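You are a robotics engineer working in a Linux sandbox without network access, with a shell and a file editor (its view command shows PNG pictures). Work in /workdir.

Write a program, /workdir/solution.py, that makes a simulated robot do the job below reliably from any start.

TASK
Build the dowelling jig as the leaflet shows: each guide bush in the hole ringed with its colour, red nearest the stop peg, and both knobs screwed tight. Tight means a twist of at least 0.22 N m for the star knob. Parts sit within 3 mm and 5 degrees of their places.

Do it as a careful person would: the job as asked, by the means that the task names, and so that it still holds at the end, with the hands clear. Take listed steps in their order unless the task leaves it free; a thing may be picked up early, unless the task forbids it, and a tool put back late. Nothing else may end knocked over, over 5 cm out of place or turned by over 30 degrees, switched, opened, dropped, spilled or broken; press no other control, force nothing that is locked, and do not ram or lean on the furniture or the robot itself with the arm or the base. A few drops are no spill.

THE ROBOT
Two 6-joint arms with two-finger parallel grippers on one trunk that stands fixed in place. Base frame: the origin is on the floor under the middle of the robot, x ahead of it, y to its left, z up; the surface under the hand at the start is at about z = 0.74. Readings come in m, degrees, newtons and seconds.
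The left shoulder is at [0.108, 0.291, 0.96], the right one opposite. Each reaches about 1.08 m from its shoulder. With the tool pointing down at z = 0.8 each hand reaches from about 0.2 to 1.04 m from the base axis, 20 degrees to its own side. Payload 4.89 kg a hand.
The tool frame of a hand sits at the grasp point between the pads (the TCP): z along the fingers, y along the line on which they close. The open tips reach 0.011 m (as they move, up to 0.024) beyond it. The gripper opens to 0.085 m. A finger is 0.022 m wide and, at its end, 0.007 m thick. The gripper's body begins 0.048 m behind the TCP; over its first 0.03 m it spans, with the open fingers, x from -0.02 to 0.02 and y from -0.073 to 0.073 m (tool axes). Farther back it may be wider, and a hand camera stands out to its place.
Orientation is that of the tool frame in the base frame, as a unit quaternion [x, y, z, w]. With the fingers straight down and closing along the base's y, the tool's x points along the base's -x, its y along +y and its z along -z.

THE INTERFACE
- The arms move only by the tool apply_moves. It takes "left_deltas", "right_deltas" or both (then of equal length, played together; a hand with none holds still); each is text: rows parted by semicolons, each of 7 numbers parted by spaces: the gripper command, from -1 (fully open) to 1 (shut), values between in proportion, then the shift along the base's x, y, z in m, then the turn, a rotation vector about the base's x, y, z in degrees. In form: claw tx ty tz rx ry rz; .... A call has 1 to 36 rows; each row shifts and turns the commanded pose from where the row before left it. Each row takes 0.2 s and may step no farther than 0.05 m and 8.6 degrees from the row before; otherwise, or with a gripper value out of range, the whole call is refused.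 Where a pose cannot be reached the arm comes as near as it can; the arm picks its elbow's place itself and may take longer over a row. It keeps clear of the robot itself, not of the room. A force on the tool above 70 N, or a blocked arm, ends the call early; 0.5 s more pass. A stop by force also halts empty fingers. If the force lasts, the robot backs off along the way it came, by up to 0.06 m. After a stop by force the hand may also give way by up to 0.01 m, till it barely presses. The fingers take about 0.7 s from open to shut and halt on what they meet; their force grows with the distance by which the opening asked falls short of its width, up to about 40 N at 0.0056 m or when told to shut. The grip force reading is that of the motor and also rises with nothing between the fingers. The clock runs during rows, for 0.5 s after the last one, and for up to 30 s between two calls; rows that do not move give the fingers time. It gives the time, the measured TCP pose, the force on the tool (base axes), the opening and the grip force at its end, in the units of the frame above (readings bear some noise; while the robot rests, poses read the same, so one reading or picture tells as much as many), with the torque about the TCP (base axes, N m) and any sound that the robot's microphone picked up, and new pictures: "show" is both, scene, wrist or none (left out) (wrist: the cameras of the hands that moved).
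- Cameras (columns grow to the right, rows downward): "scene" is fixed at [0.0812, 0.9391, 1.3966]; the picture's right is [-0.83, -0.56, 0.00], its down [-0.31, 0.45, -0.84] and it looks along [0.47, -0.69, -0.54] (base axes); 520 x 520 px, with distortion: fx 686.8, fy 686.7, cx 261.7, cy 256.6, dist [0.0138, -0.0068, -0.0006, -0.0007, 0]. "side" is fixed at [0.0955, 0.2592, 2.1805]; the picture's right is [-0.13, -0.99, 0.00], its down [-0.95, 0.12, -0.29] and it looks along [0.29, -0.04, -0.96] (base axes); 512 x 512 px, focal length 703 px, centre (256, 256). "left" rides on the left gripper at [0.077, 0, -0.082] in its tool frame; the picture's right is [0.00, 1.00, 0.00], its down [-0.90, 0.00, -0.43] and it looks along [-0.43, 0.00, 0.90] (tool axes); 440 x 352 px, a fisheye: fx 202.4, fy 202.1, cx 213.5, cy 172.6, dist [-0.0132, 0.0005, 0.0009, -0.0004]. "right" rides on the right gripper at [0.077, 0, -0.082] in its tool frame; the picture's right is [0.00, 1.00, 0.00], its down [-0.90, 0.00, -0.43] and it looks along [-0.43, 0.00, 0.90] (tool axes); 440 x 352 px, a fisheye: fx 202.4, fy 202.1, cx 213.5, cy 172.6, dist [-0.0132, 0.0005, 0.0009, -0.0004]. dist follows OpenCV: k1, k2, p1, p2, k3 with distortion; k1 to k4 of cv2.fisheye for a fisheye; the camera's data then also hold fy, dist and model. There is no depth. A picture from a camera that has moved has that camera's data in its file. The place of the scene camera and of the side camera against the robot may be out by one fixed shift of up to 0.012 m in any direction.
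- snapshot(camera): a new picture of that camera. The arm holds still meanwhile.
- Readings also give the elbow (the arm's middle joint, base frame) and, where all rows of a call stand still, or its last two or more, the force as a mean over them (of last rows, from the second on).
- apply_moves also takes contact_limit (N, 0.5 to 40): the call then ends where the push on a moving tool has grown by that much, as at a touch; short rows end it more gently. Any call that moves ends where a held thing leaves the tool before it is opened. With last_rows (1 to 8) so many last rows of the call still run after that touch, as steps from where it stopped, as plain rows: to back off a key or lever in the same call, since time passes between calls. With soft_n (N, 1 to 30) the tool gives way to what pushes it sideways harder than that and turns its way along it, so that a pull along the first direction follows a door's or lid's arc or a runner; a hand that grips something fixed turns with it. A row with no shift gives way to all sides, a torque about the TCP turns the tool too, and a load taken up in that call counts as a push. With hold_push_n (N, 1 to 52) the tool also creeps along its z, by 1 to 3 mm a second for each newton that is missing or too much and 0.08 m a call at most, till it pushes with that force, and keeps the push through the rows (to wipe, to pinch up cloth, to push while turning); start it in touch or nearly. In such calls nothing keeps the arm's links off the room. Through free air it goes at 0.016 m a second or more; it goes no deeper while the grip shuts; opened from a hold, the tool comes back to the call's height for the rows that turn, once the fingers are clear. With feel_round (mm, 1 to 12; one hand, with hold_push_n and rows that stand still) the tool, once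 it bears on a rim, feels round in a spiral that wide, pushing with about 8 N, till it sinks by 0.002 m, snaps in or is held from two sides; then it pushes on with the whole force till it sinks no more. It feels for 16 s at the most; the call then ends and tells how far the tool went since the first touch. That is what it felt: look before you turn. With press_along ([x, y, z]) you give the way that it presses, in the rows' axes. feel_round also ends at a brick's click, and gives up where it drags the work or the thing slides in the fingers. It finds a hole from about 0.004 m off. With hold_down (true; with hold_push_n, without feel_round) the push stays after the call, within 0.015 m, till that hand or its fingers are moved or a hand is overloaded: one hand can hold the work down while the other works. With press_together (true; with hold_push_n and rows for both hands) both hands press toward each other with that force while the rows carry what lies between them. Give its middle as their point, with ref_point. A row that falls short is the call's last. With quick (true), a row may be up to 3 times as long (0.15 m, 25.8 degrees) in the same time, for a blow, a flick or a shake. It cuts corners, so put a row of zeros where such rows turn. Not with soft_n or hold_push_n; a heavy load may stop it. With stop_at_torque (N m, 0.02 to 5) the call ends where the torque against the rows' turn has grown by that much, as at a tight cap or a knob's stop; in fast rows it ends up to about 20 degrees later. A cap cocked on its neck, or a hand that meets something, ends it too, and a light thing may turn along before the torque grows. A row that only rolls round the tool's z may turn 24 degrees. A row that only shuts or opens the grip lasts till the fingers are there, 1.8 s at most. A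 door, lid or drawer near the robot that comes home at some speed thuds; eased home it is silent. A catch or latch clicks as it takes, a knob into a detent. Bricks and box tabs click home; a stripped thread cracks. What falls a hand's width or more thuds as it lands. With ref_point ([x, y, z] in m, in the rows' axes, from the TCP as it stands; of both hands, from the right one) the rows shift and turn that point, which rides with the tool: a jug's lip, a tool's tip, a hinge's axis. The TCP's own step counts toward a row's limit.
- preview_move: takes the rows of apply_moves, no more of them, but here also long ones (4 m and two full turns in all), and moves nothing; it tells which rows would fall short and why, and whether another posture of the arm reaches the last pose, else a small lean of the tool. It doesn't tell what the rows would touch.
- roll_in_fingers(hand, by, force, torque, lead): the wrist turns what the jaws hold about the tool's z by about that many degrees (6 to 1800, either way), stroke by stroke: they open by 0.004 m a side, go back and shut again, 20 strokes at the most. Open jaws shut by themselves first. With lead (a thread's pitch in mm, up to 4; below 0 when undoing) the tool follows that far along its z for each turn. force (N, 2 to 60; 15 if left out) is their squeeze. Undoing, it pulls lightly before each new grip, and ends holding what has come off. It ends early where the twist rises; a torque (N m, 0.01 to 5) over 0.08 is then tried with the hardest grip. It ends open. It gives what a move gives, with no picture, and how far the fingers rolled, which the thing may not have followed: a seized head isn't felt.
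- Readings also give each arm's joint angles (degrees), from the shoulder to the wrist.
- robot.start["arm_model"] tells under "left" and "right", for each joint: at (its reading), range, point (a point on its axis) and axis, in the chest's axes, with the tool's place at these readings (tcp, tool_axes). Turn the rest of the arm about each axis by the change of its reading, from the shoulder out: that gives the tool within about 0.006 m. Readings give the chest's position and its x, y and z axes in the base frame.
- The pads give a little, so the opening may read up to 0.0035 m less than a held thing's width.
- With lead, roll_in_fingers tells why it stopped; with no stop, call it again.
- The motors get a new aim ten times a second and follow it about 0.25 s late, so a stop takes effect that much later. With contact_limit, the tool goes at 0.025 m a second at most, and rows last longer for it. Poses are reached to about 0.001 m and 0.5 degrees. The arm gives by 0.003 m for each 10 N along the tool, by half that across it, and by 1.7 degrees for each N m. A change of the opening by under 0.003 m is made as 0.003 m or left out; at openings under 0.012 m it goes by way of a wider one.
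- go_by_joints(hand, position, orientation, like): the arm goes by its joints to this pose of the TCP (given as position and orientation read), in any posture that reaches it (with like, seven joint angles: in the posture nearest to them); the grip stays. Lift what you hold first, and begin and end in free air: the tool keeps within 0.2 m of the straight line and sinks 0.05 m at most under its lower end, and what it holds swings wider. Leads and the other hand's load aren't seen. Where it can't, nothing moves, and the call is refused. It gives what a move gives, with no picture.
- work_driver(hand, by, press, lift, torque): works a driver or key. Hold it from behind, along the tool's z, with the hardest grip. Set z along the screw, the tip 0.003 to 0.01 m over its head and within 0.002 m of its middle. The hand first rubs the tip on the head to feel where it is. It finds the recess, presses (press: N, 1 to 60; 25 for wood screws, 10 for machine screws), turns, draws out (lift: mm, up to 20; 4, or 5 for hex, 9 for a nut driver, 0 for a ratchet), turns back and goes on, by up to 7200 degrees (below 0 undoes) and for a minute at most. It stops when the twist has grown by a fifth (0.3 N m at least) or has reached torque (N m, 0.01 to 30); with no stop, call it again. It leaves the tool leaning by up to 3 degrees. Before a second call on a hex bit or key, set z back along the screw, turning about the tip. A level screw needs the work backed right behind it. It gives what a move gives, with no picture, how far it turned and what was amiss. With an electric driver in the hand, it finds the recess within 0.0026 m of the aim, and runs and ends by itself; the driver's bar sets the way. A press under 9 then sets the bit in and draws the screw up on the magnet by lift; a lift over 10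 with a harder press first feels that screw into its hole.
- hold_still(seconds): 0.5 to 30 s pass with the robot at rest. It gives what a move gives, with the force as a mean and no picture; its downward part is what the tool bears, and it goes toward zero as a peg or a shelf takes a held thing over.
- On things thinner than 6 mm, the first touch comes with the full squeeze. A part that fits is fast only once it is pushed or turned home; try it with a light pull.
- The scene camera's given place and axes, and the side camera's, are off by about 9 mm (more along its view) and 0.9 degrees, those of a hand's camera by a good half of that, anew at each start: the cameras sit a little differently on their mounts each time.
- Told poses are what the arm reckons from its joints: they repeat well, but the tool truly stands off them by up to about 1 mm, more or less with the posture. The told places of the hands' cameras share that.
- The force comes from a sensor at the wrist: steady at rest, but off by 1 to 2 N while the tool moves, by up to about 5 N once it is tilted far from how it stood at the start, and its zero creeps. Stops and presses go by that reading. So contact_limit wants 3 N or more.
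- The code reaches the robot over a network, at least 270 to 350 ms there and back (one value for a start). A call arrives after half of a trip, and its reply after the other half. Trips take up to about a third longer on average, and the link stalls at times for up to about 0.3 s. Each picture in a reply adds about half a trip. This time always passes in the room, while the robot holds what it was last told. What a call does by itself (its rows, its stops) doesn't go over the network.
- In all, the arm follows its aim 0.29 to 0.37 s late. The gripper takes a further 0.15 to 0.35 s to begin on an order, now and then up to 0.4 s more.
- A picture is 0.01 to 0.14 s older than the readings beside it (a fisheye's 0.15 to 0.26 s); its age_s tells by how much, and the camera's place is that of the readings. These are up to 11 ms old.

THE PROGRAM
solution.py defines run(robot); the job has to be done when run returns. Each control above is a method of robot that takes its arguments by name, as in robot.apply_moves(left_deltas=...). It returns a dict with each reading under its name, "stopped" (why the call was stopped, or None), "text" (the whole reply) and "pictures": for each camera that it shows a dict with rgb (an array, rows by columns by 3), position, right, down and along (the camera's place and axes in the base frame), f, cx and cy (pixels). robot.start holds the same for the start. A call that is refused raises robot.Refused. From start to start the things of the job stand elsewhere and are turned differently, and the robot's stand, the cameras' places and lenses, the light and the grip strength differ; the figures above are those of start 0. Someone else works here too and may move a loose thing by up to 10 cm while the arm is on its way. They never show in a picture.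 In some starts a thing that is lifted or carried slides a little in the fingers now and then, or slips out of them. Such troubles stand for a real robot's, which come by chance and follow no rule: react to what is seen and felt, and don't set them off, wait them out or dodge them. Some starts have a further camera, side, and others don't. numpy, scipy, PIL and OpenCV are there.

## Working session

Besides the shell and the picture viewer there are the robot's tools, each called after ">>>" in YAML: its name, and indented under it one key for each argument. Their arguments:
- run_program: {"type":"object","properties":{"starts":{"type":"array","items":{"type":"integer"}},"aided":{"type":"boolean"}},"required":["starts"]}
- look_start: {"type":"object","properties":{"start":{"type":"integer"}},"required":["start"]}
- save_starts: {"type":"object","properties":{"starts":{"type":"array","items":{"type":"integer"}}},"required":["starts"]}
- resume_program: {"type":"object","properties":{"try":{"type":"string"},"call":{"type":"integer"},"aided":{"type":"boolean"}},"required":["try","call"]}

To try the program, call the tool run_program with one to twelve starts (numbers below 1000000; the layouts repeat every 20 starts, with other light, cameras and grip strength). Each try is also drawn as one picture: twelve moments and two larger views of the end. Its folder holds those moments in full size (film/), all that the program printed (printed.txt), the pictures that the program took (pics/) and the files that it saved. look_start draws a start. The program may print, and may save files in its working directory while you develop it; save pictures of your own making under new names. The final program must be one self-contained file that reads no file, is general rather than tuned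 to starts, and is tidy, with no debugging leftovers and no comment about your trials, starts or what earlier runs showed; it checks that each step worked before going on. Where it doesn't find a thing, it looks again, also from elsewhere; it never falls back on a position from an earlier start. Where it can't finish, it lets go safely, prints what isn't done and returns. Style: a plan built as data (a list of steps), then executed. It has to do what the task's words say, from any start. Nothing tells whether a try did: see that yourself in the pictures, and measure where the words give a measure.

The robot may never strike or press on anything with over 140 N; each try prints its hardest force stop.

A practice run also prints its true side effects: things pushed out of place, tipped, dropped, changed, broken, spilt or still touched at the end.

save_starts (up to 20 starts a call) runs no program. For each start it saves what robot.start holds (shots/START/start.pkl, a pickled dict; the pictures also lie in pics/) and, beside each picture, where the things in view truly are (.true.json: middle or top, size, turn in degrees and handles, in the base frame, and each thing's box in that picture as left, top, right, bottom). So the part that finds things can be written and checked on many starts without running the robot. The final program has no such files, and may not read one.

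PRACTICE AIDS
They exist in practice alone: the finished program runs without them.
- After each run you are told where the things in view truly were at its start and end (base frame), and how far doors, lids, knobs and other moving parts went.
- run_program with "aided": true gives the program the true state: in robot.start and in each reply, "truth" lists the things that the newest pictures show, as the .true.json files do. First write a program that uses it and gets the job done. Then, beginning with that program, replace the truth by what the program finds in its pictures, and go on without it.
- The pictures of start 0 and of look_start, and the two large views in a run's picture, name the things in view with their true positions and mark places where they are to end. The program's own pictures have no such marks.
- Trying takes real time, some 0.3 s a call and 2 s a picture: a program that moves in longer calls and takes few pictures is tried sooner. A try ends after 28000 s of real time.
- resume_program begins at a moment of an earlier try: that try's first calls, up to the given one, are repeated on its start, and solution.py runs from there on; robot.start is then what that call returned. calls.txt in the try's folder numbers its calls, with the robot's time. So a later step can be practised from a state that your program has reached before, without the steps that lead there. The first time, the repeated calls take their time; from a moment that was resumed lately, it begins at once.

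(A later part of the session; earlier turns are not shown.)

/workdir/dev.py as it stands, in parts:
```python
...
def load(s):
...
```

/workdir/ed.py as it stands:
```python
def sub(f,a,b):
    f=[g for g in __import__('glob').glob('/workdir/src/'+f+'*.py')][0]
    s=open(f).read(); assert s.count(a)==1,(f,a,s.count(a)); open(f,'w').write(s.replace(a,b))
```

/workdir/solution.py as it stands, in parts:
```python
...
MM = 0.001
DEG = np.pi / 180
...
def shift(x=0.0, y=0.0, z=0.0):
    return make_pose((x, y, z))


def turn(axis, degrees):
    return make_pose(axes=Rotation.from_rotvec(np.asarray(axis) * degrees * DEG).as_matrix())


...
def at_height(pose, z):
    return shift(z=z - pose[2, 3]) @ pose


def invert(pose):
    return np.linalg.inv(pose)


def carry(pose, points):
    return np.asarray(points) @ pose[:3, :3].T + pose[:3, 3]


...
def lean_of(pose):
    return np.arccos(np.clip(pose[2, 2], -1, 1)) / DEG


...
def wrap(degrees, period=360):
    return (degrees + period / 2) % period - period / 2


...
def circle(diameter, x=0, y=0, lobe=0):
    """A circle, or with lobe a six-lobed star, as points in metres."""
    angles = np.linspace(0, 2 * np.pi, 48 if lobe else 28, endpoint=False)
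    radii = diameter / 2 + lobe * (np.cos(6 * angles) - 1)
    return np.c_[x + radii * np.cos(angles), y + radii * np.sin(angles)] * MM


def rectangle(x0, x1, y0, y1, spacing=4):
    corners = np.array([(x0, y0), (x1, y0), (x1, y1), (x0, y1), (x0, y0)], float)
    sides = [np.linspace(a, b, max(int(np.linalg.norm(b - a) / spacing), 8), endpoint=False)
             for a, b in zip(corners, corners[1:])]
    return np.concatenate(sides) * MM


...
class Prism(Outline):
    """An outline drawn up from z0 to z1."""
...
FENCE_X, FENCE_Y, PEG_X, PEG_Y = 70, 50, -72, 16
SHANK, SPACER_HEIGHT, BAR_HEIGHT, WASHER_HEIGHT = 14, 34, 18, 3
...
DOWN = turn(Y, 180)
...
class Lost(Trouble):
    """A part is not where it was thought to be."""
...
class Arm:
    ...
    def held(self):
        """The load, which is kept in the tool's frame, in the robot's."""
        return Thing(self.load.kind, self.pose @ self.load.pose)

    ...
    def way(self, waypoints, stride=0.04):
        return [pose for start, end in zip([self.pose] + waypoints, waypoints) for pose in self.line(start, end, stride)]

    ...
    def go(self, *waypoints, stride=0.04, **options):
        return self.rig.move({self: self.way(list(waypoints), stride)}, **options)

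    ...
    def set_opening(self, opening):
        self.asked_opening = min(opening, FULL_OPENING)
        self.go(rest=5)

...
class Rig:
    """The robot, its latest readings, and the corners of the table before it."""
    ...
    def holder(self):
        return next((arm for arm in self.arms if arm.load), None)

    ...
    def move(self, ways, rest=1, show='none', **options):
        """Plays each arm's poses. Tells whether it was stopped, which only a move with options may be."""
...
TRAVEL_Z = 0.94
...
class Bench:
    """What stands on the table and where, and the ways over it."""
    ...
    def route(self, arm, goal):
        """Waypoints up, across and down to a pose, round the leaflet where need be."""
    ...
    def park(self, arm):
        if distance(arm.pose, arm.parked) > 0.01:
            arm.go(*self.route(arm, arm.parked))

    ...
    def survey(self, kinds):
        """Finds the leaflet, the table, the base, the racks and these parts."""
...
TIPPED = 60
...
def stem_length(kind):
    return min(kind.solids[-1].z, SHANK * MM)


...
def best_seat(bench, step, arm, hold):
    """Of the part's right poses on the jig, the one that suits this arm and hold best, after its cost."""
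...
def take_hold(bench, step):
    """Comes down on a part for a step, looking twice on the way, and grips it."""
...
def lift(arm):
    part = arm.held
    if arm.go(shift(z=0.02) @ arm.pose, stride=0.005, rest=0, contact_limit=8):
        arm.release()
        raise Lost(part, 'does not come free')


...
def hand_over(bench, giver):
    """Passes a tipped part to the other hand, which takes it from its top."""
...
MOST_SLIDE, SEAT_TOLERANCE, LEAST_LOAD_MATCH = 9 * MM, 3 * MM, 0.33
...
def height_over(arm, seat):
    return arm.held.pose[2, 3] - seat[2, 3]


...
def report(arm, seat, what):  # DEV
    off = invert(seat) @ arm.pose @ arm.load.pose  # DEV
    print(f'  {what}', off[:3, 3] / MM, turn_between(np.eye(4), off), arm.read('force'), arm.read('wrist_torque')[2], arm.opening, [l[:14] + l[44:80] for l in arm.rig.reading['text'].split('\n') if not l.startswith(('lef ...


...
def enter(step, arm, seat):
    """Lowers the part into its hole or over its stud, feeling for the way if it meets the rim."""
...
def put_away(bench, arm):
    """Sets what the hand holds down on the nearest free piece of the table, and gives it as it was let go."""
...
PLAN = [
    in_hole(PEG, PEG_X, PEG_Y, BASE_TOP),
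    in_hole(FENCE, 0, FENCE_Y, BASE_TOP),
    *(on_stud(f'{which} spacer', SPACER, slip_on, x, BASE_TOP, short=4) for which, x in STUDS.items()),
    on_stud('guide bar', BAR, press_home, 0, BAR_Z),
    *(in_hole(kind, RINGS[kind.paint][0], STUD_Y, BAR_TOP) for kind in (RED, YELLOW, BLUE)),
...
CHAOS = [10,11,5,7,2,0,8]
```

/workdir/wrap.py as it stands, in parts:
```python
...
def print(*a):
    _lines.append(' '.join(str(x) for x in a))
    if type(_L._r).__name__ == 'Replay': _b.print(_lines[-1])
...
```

```bash
cd /workdir; cat > chaos2.py <<'E'


# ---- dev: drop practice during whole jobs
import random as _rnd
_line_up, _done = line_up, set()
def _truth(name):
    for _, _, r in _L.log[::-1]:
        c = [(np.array(t['centre']) / MM, t['tilt']) for t in r.get('truth', []) if name.split()[-1] in t['name'] and name.split()[0] in t['name']] if r['pictures'] else []
        if c: return c
_find_again = Bench.find_again
def _fa(self, thing):
    _find_again(self, thing); part = self.loose[-1]
    print('FOUND', part.kind.name, round(part.match, 2), part.middle / MM, round(lean_of(part.pose)), 'true', _truth(part.kind.name))
Bench.find_again = _fa
def line_up(bench, step, arm):
    rng = _rnd.Random(int(bench.rig.robot.start['left_position'][0] * 1e4) * 100 + PLAN.index(step))
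    if step not in _done and rng.random() < CHAOS:
        _done.add(step)
        seat = best_seat(bench, step, arm, invert(arm.load.pose))[1]
        bench.park(arm.other)
        poses = arm.way(bench.route(arm, at_height(seat @ invert(arm.load.pose), TRAVEL_Z)))
        n = rng.randint(2, len(poses) + 2)
        bench.rig.move({arm: poses[:n]})
        part = arm.held; arm.load = None; arm.set_opening(0.06); arm.set_opening(0)
        raise Lost(part, f'was let fall at {part.middle / MM}')
    return _line_up(bench, step, arm)
E
cat buildc.sh; cat > buildd.sh <<'E'
cat src/[0-9]*.py > solution.py; echo "CHAOS = $1" >> solution.py; cat chaos2.py wrap.py >> solution.py; python3 -c "import solution"
E
bash buildd.sh 0.3
```

```text
cd /workdir; cat src/[0-9]*.py wrap.py chaos.py > solution.py; echo "CHAOS = $1" >> solution.py; python3 -c "import solution"
```

>>> run_program:
  starts: [135,134,138,129]
  aided: true

```text
start 135: the program ran to its end; ended at 1336 s after 270 calls; force stops 0; side effects: none; picture: runs/016_start135/film.png
truly, at the start (base frame, m): black jig base middle [0.667, -0.084, 0.787], turned -136.0 degrees; stop peg middle [0.441, -0.15, 0.758], turned -97.0 degrees; cherry fence middle [0.45, 0.139, 0.751], turned 88.0 degrees; red guide bush middle [0.641, 0.333, 0.753], turned -48.0 degrees; yellow guide bush middle [0.658, 0.176, 0.753], turned 39.0 degrees; blue guide bush middle [0.436, -0.067, 0.753], turned -81.0 degrees; maple guide bar middle [0.673, 0.248, 0.749], turned -7.0 degrees; walnut spacer middle [0.615, -0.426, 0.757], turned 136.0 degrees; wide washer middle [0.52, -0.323, 0.763], turned -90.0 degrees; walnut spacer middle [0.794, -0.375, 0.757], turned -25.0 degrees; wide washer middle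 [0.52, -0.387, 0.763], turned -90.0 degrees; star knob middle [0.691, -0.379, 0.751], turned 10.0 degrees; star knob middle [0.447, -0.262, 0.751], turned -65.0 degrees; dowelling jig leaflet middle [0.952, -0.003, 0.873], turned -95.0 degrees
truly, at the end (base frame, m): black jig base middle [0.672, -0.086, 0.787], turned -143.0 degrees; stop peg middle [0.74, -0.055, 0.768], turned -104.0 degrees; cherry fence middle [0.703, -0.126, 0.771], turned -143.0 degrees; red guide bush middle [0.72, -0.076, 0.814], turned -102.0 degrees; yellow guide bush middle [0.684, -0.103, 0.814], turned 151.0 degrees; blue guide bush middle [0.648, -0.13, 0.814], turned -74.0 degrees; maple guide bar middle [0.684, -0.103, 0.807], turned -143.0 degrees; walnut spacer middle [0.601, -0.166, 0.781], turned 99.0 degrees; wide washer middle [0.768, -0.039, 0.817], turned -68.0 degrees; walnut spacer middle [0.769, -0.039, 0.781], turned -75.0 degrees; wide washer middle [0.601, -0.165, 0.817], turned -52.0 degrees; star knob middle [0.6, -0.165, 0.83], turned 97.0 degrees; star knob middle [0.768, -0.039, 0.83], turned -53.0 degrees
Trouble: the star knob was let fall at [ 691.36 -377.75  927.85]. | Trouble: the star knob was let fall at [ 504.64  -55.36 1016.07]. | The jig is built.

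start 134: the program ran to its end; ended at 1638 s after 365 calls; force stops 0; side effects: none; picture: runs/016_start134/film.png
truly, at the start (base frame, m): black jig base middle [0.495, 0.01, 0.787], turned -90.0 degrees; stop peg middle [0.382, -0.101, 0.758], turned 85.0 degrees; cherry fence middle [0.284, 0.006, 0.759], turned 99.0 degrees; red guide bush middle [0.625, 0.114, 0.753], turned 154.0 degrees; yellow guide bush middle [0.708, 0.158, 0.753], turned -57.0 degrees; blue guide bush middle [0.518, 0.311, 0.753], turned -137.0 degrees; maple guide bar middle [0.459, 0.435, 0.749], turned 87.0 degrees; walnut spacer middle [0.622, 0.027, 0.757], turned 11.0 degrees; wide washer middle [0.37, -0.223, 0.763], turned -90.0 degrees; walnut spacer middle [0.462, -0.177, 0.757], turned 107.0 degrees; wide washer middle [0.37, -0.287, 0.763], turned -90.0 degrees; star knob middle [0.535, -0.263, 0.751], turned 106.0 degrees; star knob middle [0.436, -0.238, 0.751], turned -43.0 degrees; dowelling jig leaflet middle [0.807, -0.107, 0.873], turned -86.0 degrees
truly, at the end (base frame, m): black jig base middle [0.496, 0.01, 0.787], turned -92.0 degrees; stop peg middle [0.515, 0.081, 0.768], turned 128.0 degrees; cherry fence middle [0.546, 0.008, 0.771], turned 88.0 degrees; red guide bush middle [0.518, 0.053, 0.814], turned 138.0 degrees; yellow guide bush middle [0.516, 0.008, 0.814], turned -169.0 degrees; blue guide bush middle [0.515, -0.037, 0.814], turned 45.0 degrees; maple guide bar middle [0.516, 0.008, 0.807], turned -92.0 degrees; walnut spacer middle [0.52, 0.114, 0.781], turned 22.0 degrees; wide washer middle [0.519, 0.114, 0.817], turned -32.0 degrees; walnut spacer middle [0.512, -0.096, 0.781], turned 73.0 degrees; wide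 washer middle [0.512, -0.096, 0.817], turned 60.0 degrees; star knob middle [0.512, -0.096, 0.83], turned 178.0 degrees; star knob middle [0.519, 0.114, 0.83], turned 1.0 degrees
Trouble: the spacer was let fall at [ 461.48 -178.22  877.74]. | Trouble: the yellow bush slipped out of the fingers. | Trouble: the yellow bush was not handed over squarely. | Trouble: the yellow bush was let fall at [633.13   0.08 884.7 ]. | Trouble: the blue bush was let fall at [517.35 249.03 920.8 ]. | Trouble: the washer was let fall at [ 370.17 -287.3   888.3 ]. | The jig is built.

start 138: the program ran to its end; ended at 1999 s after 431 calls; force stops 0; side effects: none; picture: runs/016_start138/film.png
truly, at the start (base frame, m): black jig base middle [0.523, 0.033, 0.787], turned -80.0 degrees; stop peg middle [0.308, -0.063, 0.758], turned -69.0 degrees; cherry fence middle [0.332, 0.233, 0.759], turned -86.0 degrees; red guide bush middle [0.352, 0.069, 0.753], turned -45.0 degrees; yellow guide bush middle [0.423, 0.244, 0.753], turned -6.0 degrees; blue guide bush middle [0.692, 0.182, 0.753], turned -112.0 degrees; maple guide bar middle [0.595, 0.452, 0.749], turned 0.0 degrees; walnut spacer middle [0.367, 0.014, 0.757], turned 53.0 degrees; wide washer middle [0.42, -0.173, 0.763], turned -90.0 degrees; walnut spacer middle [0.361, -0.199, 0.757], turned 114.0 degrees; wide washer middle [0.42, -0.237, 0.763], turned -90.0 degrees; star knob middle [0.677, -0.05, 0.751], turned -145.0 degrees; star knob middle [0.527, -0.372, 0.751], turned -25.0 degrees; dowelling jig leaflet middle [0.853, 0.008, 0.873], turned -96.0 degrees
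truly, at the end (base frame, m): black jig base middle [0.516, 0.033, 0.787], turned -80.0 degrees; stop peg middle [0.519, 0.107, 0.768], turned -143.0 degrees; cherry fence middle [0.565, 0.042, 0.771], turned 100.0 degrees; red guide bush middle [0.527, 0.08, 0.814], turned 141.0 degrees; yellow guide bush middle [0.535, 0.036, 0.814], turned -72.0 degrees; blue guide bush middle [0.543, -0.008, 0.814], turned 116.0 degrees; maple guide bar middle [0.535, 0.036, 0.807], turned -80.0 degrees; walnut spacer middle [0.517, 0.14, 0.781], turned 122.0 degrees; wide washer middle [0.516, 0.14, 0.817], turned -65.0 degrees; walnut spacer middle [0.554, -0.067, 0.781], turned 84.0 degrees; wide washer middle [0.554, -0.066, 0.817], turned -34.0 degrees; star knob middle [0.517, 0.14, 0.83], turned -167.0 degrees; star knob middle [0.554, -0.067, 0.83], turned 63.0 degrees
Trouble: the stop peg is not where it was. | Trouble: the fence was let fall at [481.6  113.78 921.86]. | Trouble: the fence does not sit in its place. | Trouble: the spacer was let fall at [523.2  -86.86 911.85]. | Trouble: the red bush was let fall at [534.42  83.74 920.4 ]. | Trouble: the red bush was not handed over squarely. | Trouble: the blue bush was let fall at [602.58  64.72 920.2 ]. | The jig is built.

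start 129: the program ran to its end; ended at 1510 s after 319 calls; force stops 0; side effects: none; picture: runs/016_start129/film.png
truly, at the start (base frame, m): black jig base middle [0.631, 0.001, 0.787], turned -93.0 degrees; stop peg middle [0.533, 0.215, 0.75], turned 57.0 degrees; cherry fence middle [0.427, 0.161, 0.751], turned -77.0 degrees; red guide bush middle [0.8, -0.083, 0.753], turned -76.0 degrees; yellow guide bush middle [0.47, -0.018, 0.753], turned 51.0 degrees; blue guide bush middle [0.814, 0.094, 0.753], turned -160.0 degrees; maple guide bar middle [0.604, 0.377, 0.749], turned 103.0 degrees; walnut spacer middle [0.569, -0.201, 0.757], turned -67.0 degrees; wide washer middle [0.52, -0.273, 0.763], turned -90.0 degrees; walnut spacer middle [0.454, -0.251, 0.757], turned 31.0 degrees; wide washer middle [0.52, -0.337, 0.763], turned -90.0 degrees; star knob middle [0.646, -0.446, 0.751], turned -13.0 degrees; star knob middle [0.887, -0.343, 0.751], turned 160.0 degrees
truly, at the end (base frame, m): black jig base middle [0.636, 0.002, 0.787], turned -97.0 degrees; stop peg middle [0.661, 0.071, 0.768], turned -11.0 degrees; cherry fence middle [0.686, -0.004, 0.771], turned 83.0 degrees; red guide bush middle [0.661, 0.044, 0.814], turned 160.0 degrees; yellow guide bush middle [0.656, 0.0, 0.814], turned 75.0 degrees; blue guide bush middle [0.65, -0.045, 0.814], turned 75.0 degrees; maple guide bar middle [0.656, 0.0, 0.807], turned -97.0 degrees; walnut spacer middle [0.669, 0.103, 0.781], turned -86.0 degrees; wide washer middle [0.669, 0.103, 0.817], turned -36.0 degrees; walnut spacer middle [0.644, -0.105, 0.781], turned 26.0 degrees; wide washer middle [0.643, -0.105, 0.817], turned -37.0 degrees; star knob middle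 [0.643, -0.105, 0.83], turned 49.0 degrees; star knob middle [0.669, 0.103, 0.83], turned -126.0 degrees
Trouble: the stop peg was let fall at [649.43  72.94 922.14]. | Trouble: the red bush was let fall at [800.58 -82.19 885.  ]. | Trouble: the blue bush was let fall at [813.19  94.4  920.4 ]. | The jig is built.
```

```bash
cd /workdir; sed -n '/^FENCE/,/^FIRST SPACER/p' runs/016_start138/out.txt | cut -c1-200; grep -h FOUND runs/016*/out.txt | cut -c1-200; ls runs/016_start138
```

```text
FENCE 59 317.0
  hold cost 0.20 left -77 [25.   -0.   43.97] 32
  seen 0.93 [ 0.58 -0.21] 0
  seen 0.94 [0.07 0.5 ] 0
  at [-0.58  0.55 -0.03] None
  grip 0.022 30.7
Trouble: the fence was let fall at [481.6  113.78 921.86].
fence [(0.62, array([498.11, 128.63, 774.96]), 90), (0.54, array([499.12, 128.97, 772.1 ]), 0)]
  again [(0.74, array([498.59, 128.85, 774.96]), 90), (0.66, array([498.77, 128.55, 772.88]), 0), (0.34, array([402.76, 635.22, 766.  ]), 0)]
FOUND fence 0.74 [498.59 128.85 774.96] 90 true [(array([505., 129., 775.]), 90)]
  hold cost 0.12 right 41 [-45.    14.88  26.  ] 34
  seen 0.53 [-1.2  -1.18] 90
  seen 0.42 [-0.48  0.21] 90
  at [ 0.18 -0.58  0.03] None
  grip 0.026 31.3
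  load 0.52 [-1.06  0.21 -0.28] [0.03 1.23 0.99] 0.026
  meet [-0.74 -0.06  0.56] [-0.07  0.07 -0.02] None [10.4, 20.3, 0.0, 114.7, 145.4, 46.0, 14.6] [14.4, 15.6, 0.0, 122.1, 150.6, 46.3, 20.3]
  grip 0.022 30.7
  load 0.76 [1.6  0.32 0.01] [ 0.04 -0.45  1.01] 0.022
  jig 0.75 [-0.02 -0.11] -0.02
  load 0.73 [-0.51 -0.01 -0.2 ] [-0.    0.87  0.2 ] 0.022
  jig 0.75 [0.09 0.09] -0.04
  lowered [ 0.37 -0.55 11.09] [0.08 0.05 0.12] [-0.7, 0.7, -1.1] -0.01 0.022 ['stopped in rowhe tool changed by as much as was as']
  lowered [ 0.54 -0.95  9.1 ] [0.01 0.3  0.12] [-0.8, 0.3, -0.1] -0.02 0.022 ['stopped in rowhe tool changed by as much as was as']
  lowered [ 0.62 -1.07  9.  ] [0.01 0.3  0.12] [-0.6, 0.6, 0.2] -0.02 0.022 ['stopped in rowhe tool changed by as much as was as']
  pushed [ 0.71 -0.93  8.37] [-0.07  0.23  0.12] [-2.1, 5.4, 11.5] -0.04 0.022 []
  pushed [-0.23 -1.22  3.57] [-0.23  0.24  0.12] [-4.0, 3.7, 24.6] -0.01 0.022 []
  jig 0.47 [0.11 0.07] 0.08
  placed 0.85 [1.88 1.97 6.39] 8.7
  jig 0.57 [0.02 0.16] -0.05
  placed 0.52 [-0.25  2.66  4.38] 8.0
Trouble: the fence does not sit in its place.
fence [(0.79, array([572.28,  45.59, 777.48]), 3), (0.66, array([571.24,  43.72, 785.06]), 4)]
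  again [(0.65, array([572.12,  41.81, 789.93]), 0), (0.51, array([575.23,  44.99, 767.54]), 7), (0.31, array([463.75, 647.8 , 766.  ]), 0)]
FOUND fence 0.75 [570.93  45.13 793.93] 0 true [(array([571.,  43., 779.]), 4)]
  hold cost 0.69 left -55 [-25.     0.    43.97] 32
  seen 0.71 [0.88 0.67] 0
  seen 0.50 [ 1.23 -1.41] 0
  at [ 0.67 -0.37  0.04] None
  grip 0.0224 31.0
  load 0.82 [-1.22  0.02  0.82] [ 0.04 -5.26  0.62] 0.0224
  jig 0.76 [-0.14 -0.26] -0.01
  load 0.67 [-0.64  0.32 -0.41] [0.03 0.65 0.4 ] 0.0224
  jig 0.75 [ 0.12 -0.07] -0.03
  lowered [ 1.27  0.44 19.01] [ 0.23 -0.22 -0.33] [-0.3, -1.2, -1.5] -0.02 0.0224 ['stopped in rowhe tool changed by as much as was as']
  lowered [ 0.7  -0.    9.18] [ 0.07 -0.37  0.08] [-1.1, -0.2, 0.7] -0.08 0.022 ['stopped in rowhe tool changed by as much as was as']
  lowered [ 0.71 -0.15  9.04] [ 0.16 -0.3   0.08] [-1.2, 0.4, 1.4] -0.04 0.022 ['stopped in rowhe tool changed by as much as was as']
  pushed [ 0.63 -0.18  8.91] [ 0.24 -0.22  0.08] [-4.4, 1.8, 11.7] -0.07 0.022 []
  pushed [ 0.85 -0.6   4.24] [-0.   -0.29  0.09] [-8.2, 0.3, 25.0] -0.09 0.022 []
  jig 0.58 [-0.62  1.01] 0.72
  placed 0.85 [-0.51 -0.06  3.29] 3.6
  jig 0.56 [-0.02 -0.18] -0.07
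  placed 0.71 [-0.2   0.2   1.04] 1.2
FIRST SPACER 150 752.6
FOUND stop peg 0.77 [678.27  29.73 774.  ] 90 true [(array([674.,  34., 774.]), 90)]
FOUND red bush 0.9 [784.7  -35.28 745.7 ] 180 true [(array([784., -36., 753.]), 180)]
FOUND blue bush 0.86 [806.29   0.1  745.7 ] 180 true [(array([806.,   0., 753.]), 180)]
FOUND spacer 0.85 [ 465.83 -179.71  756.75] 0 true [(array([515., 115., 781.]), 0), (array([ 466., -179.,  757.]), 0)]
FOUND yellow bush 0.53 [705.43 189.05 750.7 ] 90 true [(array([704., 183., 750.]), 77)]
FOUND yellow bush 0.94 [632.86   0.12 760.  ] 0 true [(array([632.,   0., 753.]), 0)]
FOUND yellow bush 0.95 [631.46   0.4  760.  ] 0 true [(array([632.,   0., 753.]), 0)]
FOUND blue bush 0.82 [539.67 295.14 745.7 ] 180 true [(array([540., 294., 753.]), 180)]
FOUND washer 0.67 [ 370.58 -286.74  763.5 ] 0 true [(array([515., 115., 817.]), 0), (array([ 371., -286.,  763.]), 180)]
FOUND star knob 0.74 [ 726.62 -527.57  746.75] 180 true [(array([ 726., -528.,  751.]), 180), (array([ 447., -262.,  751.]), 0)]
FOUND star knob 0.68 [ 462.02 -124.64  746.75] 180 true [(array([ 461., -125.,  751.]), 180), (array([757., -25., 830.]), 0)]
FOUND stop peg 0.8 [ 312.78 -118.26  750.  ] 90 true [(array([ 314., -125.,  750.]), 90)]
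FOUND fence 0.74 [498.59 128.85 774.96] 90 true [(array([505., 129., 775.]), 90)]
FOUND fence 0.75 [570.93  45.13 793.93] 0 true [(array([571.,  43., 779.]), 4)]
FOUND spacer 0.84 [524.25 -87.08 780.73] 0 true [(array([523., 142., 781.]), 0), (array([525., -87., 781.]), 0)]
FOUND red bush 0.46 [523.99  59.93 825.29] 90 true [(array([525.,  66., 825.]), 77)]
FOUND red bush 0.81 [419.31 -61.12 760.  ] 0 true [(array([420., -60., 753.]), 0)]
FOUND blue bush 0.85 [687.48  77.81 745.7 ] 180 true [(array([687.,  78., 753.]), 180)]
calls.txt
film
film.png
log.pkl
out.txt
pics
printed.txt
solution.py
```

```bash
cd /workdir; for f in runs/01[346]*/out.txt; do echo $(echo $f | cut -c6-17) $(sed -n '/^FENCE/,/^FIRST SPACER/p' $f | grep -E "lowered|pushed|felt|placed" | sed 's/\[ */[/g' | awk '{ if ($1=="placed") printf "placed(%s) ", $5; else {gsub(/\]/,"",$4); printf "%s %s ", substr($1,1,1), $4} }'); done
```

```text
013_start101 l 0.78 l 0.69 p 0.74 placed(1.95])
013_start103 l 1.68 l 1.72 p 1.62 p -2.98 placed(1.25])
013_start104 l 9.97 l 1.82 l 1.82 p 1.76 p -5.8 placed(0.24])
013_start105 l 14.91 l 10.72 l 2.34 l 2.24 p 2.24 p 0.01 placed(1.65])
013_start106 l 1.68 l 1.68 p 1.69 p 1.59 placed(0.99])
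013_start107 l 2.14 l 2.17 p 2.17 p 2.17 placed(0.83])
013_start110 l 12.25 l 11.19 l 9.49 l 8.15 l 0.75 l 0.75 p 0.75 placed(2.21])
013_start113 l 2.54 l 2.48 p 2.45 p 2.38 placed(0.67])
014_start108 l 12.08 l 11.38 f -3.94 p -3.99 placed(2.05])
014_start112 l 13.49 l 1.76 l 1.76 p 1.74 p -4.56 placed(0.98])
014_start114 l 14.46 l 14.31 f 0.88 l 0.77 p 0.67 placed(1.78])
014_start115
014_start116 l 1.55 l 1.55 p 1.55 p -5.12 placed(0.6)
014_start117 l 12.37 l 10.53 l 1.77 l 1.77 p 1.77 p -5.37 placed(1.13])
014_start118 l 1.38 l 1.38 p 1.38 placed(1.01])
014_start119 l 1.25 l 1.25 p 1.25 placed(0.97])
014_start126 l 7.49 l 2.24 l 2.24 p 2.24 p -3.32 placed(0.51])
016_start129 l 3.06 l 3.06 p 3.06 p 2.66 placed(4.12]) placed(1.66])
016_start134 l 1.58 l 1.58 p 1.58 p -4.23 placed(2.03])
016_start135 l 1.63 l 1.7 p 1.51 p 1.56 placed(0.9)
016_start138 l 11.09 l 9.1 l 9. p 8.37 p 3.57 placed(6.39]) placed(4.38]) l 19.01 l 9.18 l 9.04 p 8.91 p 4.24 placed(3.29]) placed(1.04])
```

```bash
cd /workdir; cat > t24.py <<'E'
import glob,re,sys,collections
S=collections.defaultdict(list)
for f in sorted(sum((glob.glob(f'runs/{p}*/out.txt') for p in sys.argv[1:]),[])):
    name=None
    for l in open(f):
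        if re.match(r'[A-Z]{3,}',l) and not l.startswith(('FOUND','PUT','HELD')): name=' '.join(w for w in l.split() if w.isalpha() and w not in('FIRST','SECOND')); S[name].append([f[14:17]])
        m=re.match(r'  (lowered|pushed|felt) \[(.*?)\]',l)
        if m: S[name][-1].append(m[1][0]+'%.0f'%float(m[2].split()[2]))
        m=re.match(r'  placed (\S+) \[(.*?)\] (\S+)',l)
        if m: S[name][-1].append('P%.1f'%float(m[2].split()[2]))
for k,v in S.items():
    print(k); print('  ',' | '.join(' '.join(x) for x in v if len(x)>1))
E
python3 t24.py 013 014 016 | cut -c1-1100
```

```text
STOP PEG
   101 l0 l0 p0 P0.6 | 103 l-0 l-0 p-0 P-0.5 | 104 l0 l0 p0 P0.4 | 105 l-1 p-1 P0.3 | 106 l-0 l-0 p-0 P-0.5 | 107 l-0 l-0 p-0 P-0.4 | 110 l-1 p-1 P-1.1 | 113 l0 l0 p0 P0.3 | 108 l11 l-0 l-0 p-1 P-0.6 | 112 l11 l-1 p-1 P-0.9 | 114 l-1 p-1 P-0.5 | 115 l1 l1 p1 P-0.4 | 116 l14 l14 f1 l1 p1 P-0.2 | 117 l-0 l-0 p-0 P-0.7 | 118 l-0 l-0 p-0 P0.4 | 119 l-0 l-0 p-0 P-0.4 | 126 l13 l12 f0 l0 p0 P-0.2 | 129 l1 l1 p1 P0.4 | 134 l12 l0 l0 p0 P-0.8 | 135 l0 l0 p0 P-0.2 | 138 l12 l11 f-1 p-1 P0.2
FENCE
   101 l1 l1 p1 P1.9 | 103 l2 l2 p2 p-3 P1.2 | 104 l10 l2 l2 p2 p-6 P0.2 | 105 l15 l11 l2 l2 p2 p0 P1.6 | 106 l2 l2 p2 p2 P1.0 | 107 l2 l2 p2 p2 P0.8 | 110 l12 l11 l9 l8 l1 l1 p1 P2.2 | 113 l3 l2 p2 p2 P0.7 | 108 l12 l11 f-4 p-4 P2.0 | 112 l13 l2 l2 p2 p-5 P1.0 | 114 l14 l14 f1 l1 p1 P1.8 | 116 l2 l2 p2 p-5 P0.6 | 117 l12 l11 l2 l2 p2 p-5 P1.1 | 118 l1 l1 p1 P1.0 | 119 l1 l1 p1 P1.0 | 126 l7 l2 l2 p2 p-3 P0.5 | 129 l3 l3 p3 p3 P4.1 P1.7 | 134 l2 l2 p2 p-4 P2.0 | 135 l2 l2 p2 p2 P0.9 | 138 l11 l9 l9 p8 p4 P6.4 P4.4 l19 l9 l9 p9 p4 P3.3 P1.0
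SPACER
   101 l67 l4 P-0.4 | 101 l69 l69 f-1 P-1.6 | 103 l4 P-1.2 | 103 l4 P-0.5 | 104 l3 P-1.1 | 104 l4 P-1.1 | 105 l4 P-0.8 | 105 l66 l6 l4 P-2.6 | 106 l68 l4 P-0.2 | 107 l3 P-1.3 | 107 l3 P-0.8 | 110 l4 P-1.4 | 110 l3 P-1.1 | 113 l4 P-1.1 | 113 l4 P-1.2 | 108 l4 P-0.2 | 108 l4 P-0.3 | 112 l4 P-0.8 | 112 l47 l4 P-0.8 | 114 l4 P-1.4 | 114 l4 P-0.8 | 116 l3 P-0.5 | 116 l4 P-0.3 | 117 l4 P-1.7 | 117 l3 P-1.9 | 118 l4 P-0.6 | 118 l3 P-1.0 | 119 l4 P0.0 | 119 l4 P-1.1 | 126 l4 P-2.2 | 126 l4 P-0.5 | 129 l4 P-1.5 | 129 l4 P-0.9 | 134 l3 P-1.4 | 134 l68 l3 P-1.1 | 135 l66 l3 P-1.5 | 135 l67 l67 f-0 P-0.4 | 138 l4 P-0.9 | 138 l4 P-2.0
GUIDE BAR
   101 l0 l0 p0 P0.2 | 103 l0 l0 p0 P0.2 | 104 l0 l-0 p-1 P0.7 | 105 l0 l0 p0 P0.2 | 107 l0 l0 p1 P0.2 | 110 l0 l0 p0 P0.1 | 113 l1 l1 p1 P0.4 | 108 l-0 l-0 p-0 P0.4 | 112 l-0 l-0 p-0 P0.2 | 114 l0 l0 p0 P0.3 | 116 l0 l0 p0 P0.2 | 117 l0 l0 p0 P-0.2 | 118 l34 l0 l0 p0 P0.4 | 119 l0 l-0 p0 P0.1 | 126 l1 l1 p1 P-0.1 | 129 l0 l0 p0 P0.3 | 134 l1 l1 p1 P0.3 | 135 l1 l1 p1 P0.6 | 138 l0 l0 p0 P-0.2
RED BUSH
   101 l-1 p-2 P-0.2 | 103 l12 l-0 l-0 p-1 P-1.0 | 104 l-1 p-1 P0.6 | 105 l-1 p-1 P-0.0 | 107 l-1 p-1 P0.4 | 110 l-1 p-2 P0.3 | 113 l-1 p-1 P-0.7 | 108 l-2 p-2 P1.1 | 112 l-1 p-1 P-0.9 | 114 l-1 p-1 P-0.3 | 116 l-1 p-1 P-0.3 | 117 l11 l-1 p-2 P-0.5 | 118 l-1 p-2 P0.6 | 119 l-2 p-2 P-0.5 | 126 l12 l-0 l-0 p-0 P-0.2 | 129 l-2 p-2 P0.1 | 134 l-2 p-2 P0.5 | 135 l12 l-1 p-1 P0.5 | 138 l-1 p-1 P-0.5
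YELLOW BUSH
   101 l-2 p-2 P-0.6 | 103 l13 l-0 l-0 p-0 P-0.5 | 104 l1 l1 p1 P0.3 | 105 l-2 p-2 P-0.2 | 107 l-0 l-0 p-0 P-0.8 | 110 l-2 p-2 P0.4 | 113 l-1 p-1 P-0.4 | 108 l-0 l-0 p-0 P-0.3 | 112 l-1 p-2 P-0.9 | 114 l-1 p-1 P-0.6 | 116 l-0 l-0 p-0 P-0.6 | 117 l-1 p-1 P-1.0 | 118 l-2 p-3 P0.4 | 119 l-1 p-1 P-0.5 | 126 l-0 l-0 p-0 P-0.8 | 129 l-1 p-1 P-0.4 | 134 l-2 p-2 P-0.3 | 135 l-2 p-2 P-0.5 | 138 l11 l-1 p-2 P-0.9
BLUE BUSH
   101 l-0 l-0 p-0 P-0.4 | 103 l13 l0 l0 p0 P-0.4 | 104 l11 l-1 p-2 P-1.2 | 105 l12 l-0 l-0 p-0 P-0.8 | 107 l-1 p-2 P0.5 | 110 l-2 p-2 P-0.3 | 113 l-1 p-1 P-0.4 | 108 l-1 p-1 P-0.0 | 112 l-1 p-1 P-1.1 | 114 l-1 p-1 P-0.8 | 116 l-1 p-1 P-0.3 | 117 l-0 l-0 p-1 P-0.8 | 118 l10 l10 f-4 p-4 P-1.0 | 119 l9 l1 l-2 p-3 P-0.7 | 126 l-1 p-1 P-1.1 | 129 l-0 l-0 p-0 P-0.1 | 134 l-1 p-2 P-0.7 | 135 l-1 p-1 P-0.8 | 138 l1 l1 p1 P-0.5
WASHER
   101 l7 P1.0 | 101 l7 P0.8 | 103 l18 l17 f8 P0.7 | 103 l8 P0.1 | 104 l7 P-0.2 | 104 l7 P0.5 | 105 l6 P0.5 | 105 l7 P1.1 | 107 l7 P0.0 | 107 l7 P0.3 | 110 l7 P-0.1 | 110 l15 l15 f5 P0.9 | 113 l7 P-0.4 | 113 l7 P0.3 | 108 l7 P0.2 | 108 l7 P-0.8 | 112 l6 P0.1 | 112 l6 P0.6 | 114 l15 l7 P-0.8 | 114 l15 l15 f4 P1.6 | 116 l7 P2.0 | 116 l7 P0.4 | 117 l7 P0.7 | 117 l7 P0.9 | 118 l7 P0.3 | 118 l8 l7 P1.0 | 119 l15 l7 P1.0 | 119 l15 l15 f5 P1.4 | 126 l15 l15 f4 P-0.2 | 126 l6 P0.1 | 129 l7 P0.2 | 129 l7 P0.4 | 134 l7 P-0.4 | 134 l7 P0.8 | 135 l7 P0.2 | 135 l7 P1.1 | 138 l7 P1.1 | 138 l7 P0.6
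KNOB
   101 l7 l7 P-0.3 | 101 l7 l7 P-0.7 | 103 l15 l14 f9 l9 P0.1 | 103 l8 l8 P-1.4 | 104 l6 l6 P-0.8 | 104 l6 l6 P-0.2 | 105 l6 l6 P-0.8 | 105 l8 l8 P-0.4 | 107 l7 l7 P-0.6 | 107 l7 l7 P-0.7 | 110 l7 l7 P-0.9 | 110 l7 l7 P-0.4 | 113 l7 l7 P-1.0 | 113 l8 l8 P-0.8 | 108 l7 l7 P-1.0 | 108 l6 l6 P-0.9 | 112 l9 l9 P-0.8 | 112 l8 l8 P-0.6 | 114 l11 l6 l6 P-0.4 | 114 l23 l23 f17 l17 l23 f16 l16 l21 f15 l15 l21 f14 l14 | 116 l10 l10 P-0.1 | 116 l8 l8 P-0.4 | 117 l8 l8 P-0.4 | 117 l8 l8 P0.4 | 118 l6 l6 P-0.8 | 118 l-1 | 119 l11 l5 l5 P-0.5 | 119 l6 l6 P-0.8 | 126 l7 l7 P-0.6 | 126 l8 l8 P-0.4 | 129 l7 l7 P-0.6 | 129 l7 l7 P-1.1 | 134 l7 l7 P-0.8 | 134 l7 l7 P-0.6 | 135 l7 l7 P-0.6 | 135 l6 l6 P-0.4 | 138 l7 l7 P-0.8 | 138 l6 l6 P-0.3
```

```bash
cd /workdir; python3 - <<'E'
from ed import sub
sub('10', """             [Prism(rectangle(-125, 125, -11, 11), SHANK, 38, 'brown')]
             + [Prism(circle(8, x), 0.5, SHANK, 'pale') for x in (-FENCE_X, FENCE_X)],""",
"""             [Prism(rectangle(-125, 125, -11, 11), 12.5, 38, 'brown')]
             + [Prism(circle(8, x), 0.5, 12, 'pale') for x in (-FENCE_X, FENCE_X)],""")
sub('10', """    @property
    def middle(self):
        return (self.solids[0].bottom""", """    @property
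    def stem(self):
        \"\"\"The length of its lower end, which goes into a hole or is held while it is handed over.\"\"\"
        return min(self.solids[-1].z, SHANK * MM)

    @property
    def middle(self):
        return (self.solids[0].bottom""")
sub('70', """def stem_length(kind):
    return min(kind.solids[-1].z, SHANK * MM)


""", "")
sub('70', "kind.deck - SHANK * MM if lying", "kind.deck - kind.stem if lying")
sub('70', "shift(z=stem_length(kind) -", "shift(z=kind.stem -")
sub('70', "stem_length(kind) + MM", "kind.stem + MM")
sub('80', "shift(x * MM, y * MM, (z - SHANK) * MM), SHANK * MM)", "shift(x * MM, y * MM, z * MM - kind.stem), kind.stem)")
sub('70', """def press_home(step, arm, seat):
    enter(step, arm, seat)
""", """def wiggle(arm):
    \"\"\"Turns a long part to and fro under a light push, so that an end that bears on a rim finds its hole.\"\"\"
    middle = arm.held.middle
    swings = 2 * np.sin(np.linspace(0, 4 * np.pi, 33))
    arm.go(*(shift(*middle) @ turn(Z, swing) @ shift(*-middle) @ arm.pose for swing in swings), hold_push_n=8)


def press_home(step, arm, seat):
    enter(step, arm, seat)
    if step.kind.long and height_over(arm, seat) > SEAT_TOLERANCE:
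        wiggle(arm)
        report(arm, seat, 'wiggled')  # DEV
""")
E
cat > chaos3.py <<'E'


# ---- dev: insertion practice with an aiming error
def _run(robot):
    bench = Bench(Rig(robot))
    bench.survey([step.kind for step in PLAN])
    step = PLAN[1]
    take_hold(bench, step); lift(bench.rig.holder)
    if lean_of(DOWN @ bench.rig.holder.load.pose) > TIPPED: hand_over(bench, bench.rig.holder)
    arm = bench.rig.holder
    for x, e in CHAOS:
        try:
            seat = line_up(bench, step, arm)
            p = carry(seat, (x * MM, 0, 0)); print('ERR', x, e)
            arm.go(shift(*p) @ turn(Z, e / 140 / DEG) @ shift(*-p) @ arm.pose, rest=3)
            enter(step, arm, seat)
            if height_over(arm, seat) > SEAT_TOLERANCE:
                wiggle(arm); report(arm, seat, 'wiggled')
            arm.go(rest=10, hold_push_n=12, show='wrist'); report(arm, seat, 'pushed')
            print('TRUE', [(np.array(t['centre']) / MM, t['tilt'], t['yaw']) for t in bench.rig.reading['truth'] if 'fence' in t['name'] or 'base' in t['name']])
        except Trouble as t: print('Trouble', t)
    put_away(bench, arm)
    print('done')
E
cat src/[0-9]*.py wrap.py chaos3.py > solution.py; echo "CHAOS = [(70,2),(-70,2),(70,-2),(-70,-2),(70,3),(-70,-3),(0,0)]" >> solution.py; python3 -c "import solution"
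```

```text
(no output)
```

>>> run_program:
  starts: [138,122]
  aided: true

```text
start 138: the program ran to its end; ended at 261 s after 79 calls; force stops 0; side effects: none; picture: runs/017_start138/film.png
truly, at the start (base frame, m): black jig base middle [0.523, 0.033, 0.787], turned -80.0 degrees; stop peg middle [0.308, -0.063, 0.758], turned -69.0 degrees; cherry fence middle [0.332, 0.233, 0.759], turned -86.0 degrees; red guide bush middle [0.352, 0.069, 0.753], turned -45.0 degrees; yellow guide bush middle [0.423, 0.244, 0.753], turned -6.0 degrees; blue guide bush middle [0.692, 0.182, 0.753], turned -112.0 degrees; maple guide bar middle [0.595, 0.452, 0.749], turned 0.0 degrees; walnut spacer middle [0.367, 0.014, 0.757], turned 53.0 degrees; wide washer middle [0.42, -0.173, 0.763], turned -90.0 degrees; walnut spacer middle [0.361, -0.199, 0.757], turned 114.0 degrees; wide washer middle [0.42, -0.237, 0.763], turned -90.0 degrees; star knob middle [0.677, -0.05, 0.751], turned -145.0 degrees; star knob middle [0.527, -0.372, 0.751], turned -25.0 degrees; dowelling jig leaflet middle [0.853, 0.008, 0.873], turned -96.0 degrees
truly, at the end (base frame, m): black jig base middle [0.519, 0.031, 0.787], turned -80.0 degrees; stop peg middle [0.308, -0.063, 0.758], turned -69.0 degrees; cherry fence middle [0.42, 0.472, 0.759], turned 90.0 degrees; red guide bush middle [0.352, 0.069, 0.753], turned -45.0 degrees; yellow guide bush middle [0.423, 0.244, 0.753], turned -6.0 degrees; blue guide bush middle [0.692, 0.182, 0.753], turned -112.0 degrees; maple guide bar middle [0.595, 0.452, 0.749], turned 0.0 degrees; walnut spacer middle [0.367, 0.014, 0.757], turned 53.0 degrees; wide washer middle [0.42, -0.173, 0.763], turned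 -90.0 degrees; walnut spacer middle [0.361, -0.199, 0.757], turned 114.0 degrees; wide washer middle [0.42, -0.237, 0.763], turned -90.0 degrees; star knob middle [0.677, -0.05, 0.751], turned -145.0 degrees; star knob middle [0.527, -0.372, 0.751], turned -25.0 degrees
done

start 122: the program ran to its end; ended at 250 s after 76 calls; force stops 0; side effects: none; picture: runs/017_start122/film.png
truly, at the start (base frame, m): black jig base middle [0.421, -0.102, 0.787], turned -177.0 degrees; stop peg middle [0.6, 0.066, 0.758], turned 2.0 degrees; cherry fence middle [0.433, 0.226, 0.764], turned 84.0 degrees; red guide bush middle [0.28, 0.089, 0.753], turned -43.0 degrees; yellow guide bush middle [0.589, 0.169, 0.753], turned -170.0 degrees; blue guide bush middle [0.548, 0.023, 0.753], turned 175.0 degrees; maple guide bar middle [0.656, 0.365, 0.749], turned 31.0 degrees; walnut spacer middle [0.425, -0.326, 0.757], turned 106.0 degrees; wide washer middle [0.37, -0.223, 0.763], turned -90.0 degrees; walnut spacer middle [0.401, -0.394, 0.757], turned 67.0 degrees; wide washer middle [0.37, -0.287, 0.763], turned -90.0 degrees; star knob middle [0.427, 0.019, 0.751], turned 11.0 degrees; star knob middle [0.553, -0.246, 0.751], turned -45.0 degrees; dowelling jig leaflet middle [0.785, -0.03, 0.873], turned -95.0 degrees
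truly, at the end (base frame, m): black jig base middle [0.421, -0.098, 0.787], turned -176.0 degrees; stop peg middle [0.6, 0.066, 0.758], turned 2.0 degrees; cherry fence middle [0.629, -0.098, 0.759], turned -90.0 degrees; red guide bush middle [0.28, 0.089, 0.753], turned -43.0 degrees; yellow guide bush middle [0.589, 0.169, 0.753], turned -170.0 degrees; blue guide bush middle [0.548, 0.023, 0.753], turned 175.0 degrees; maple guide bar middle [0.656, 0.365, 0.749], turned 31.0 degrees; walnut spacer middle [0.425, -0.326, 0.757], turned 106.0 degrees; wide washer middle [0.37, -0.223, 0.763], turned -90.0 degrees; walnut spacer middle [0.401, -0.394, 0.757], turned 67.0 degrees; wide washer middle [0.37, -0.287, 0.763], turned -90.0 degrees; star knob middle [0.427, 0.019, 0.751], turned 11.0 degrees; star knob middle [0.553, -0.246, 0.751], turned -45.0 degrees; dowelling jig leaflet middle [0.785, -0.03, 0.873], turned -95.0 degrees
done
```

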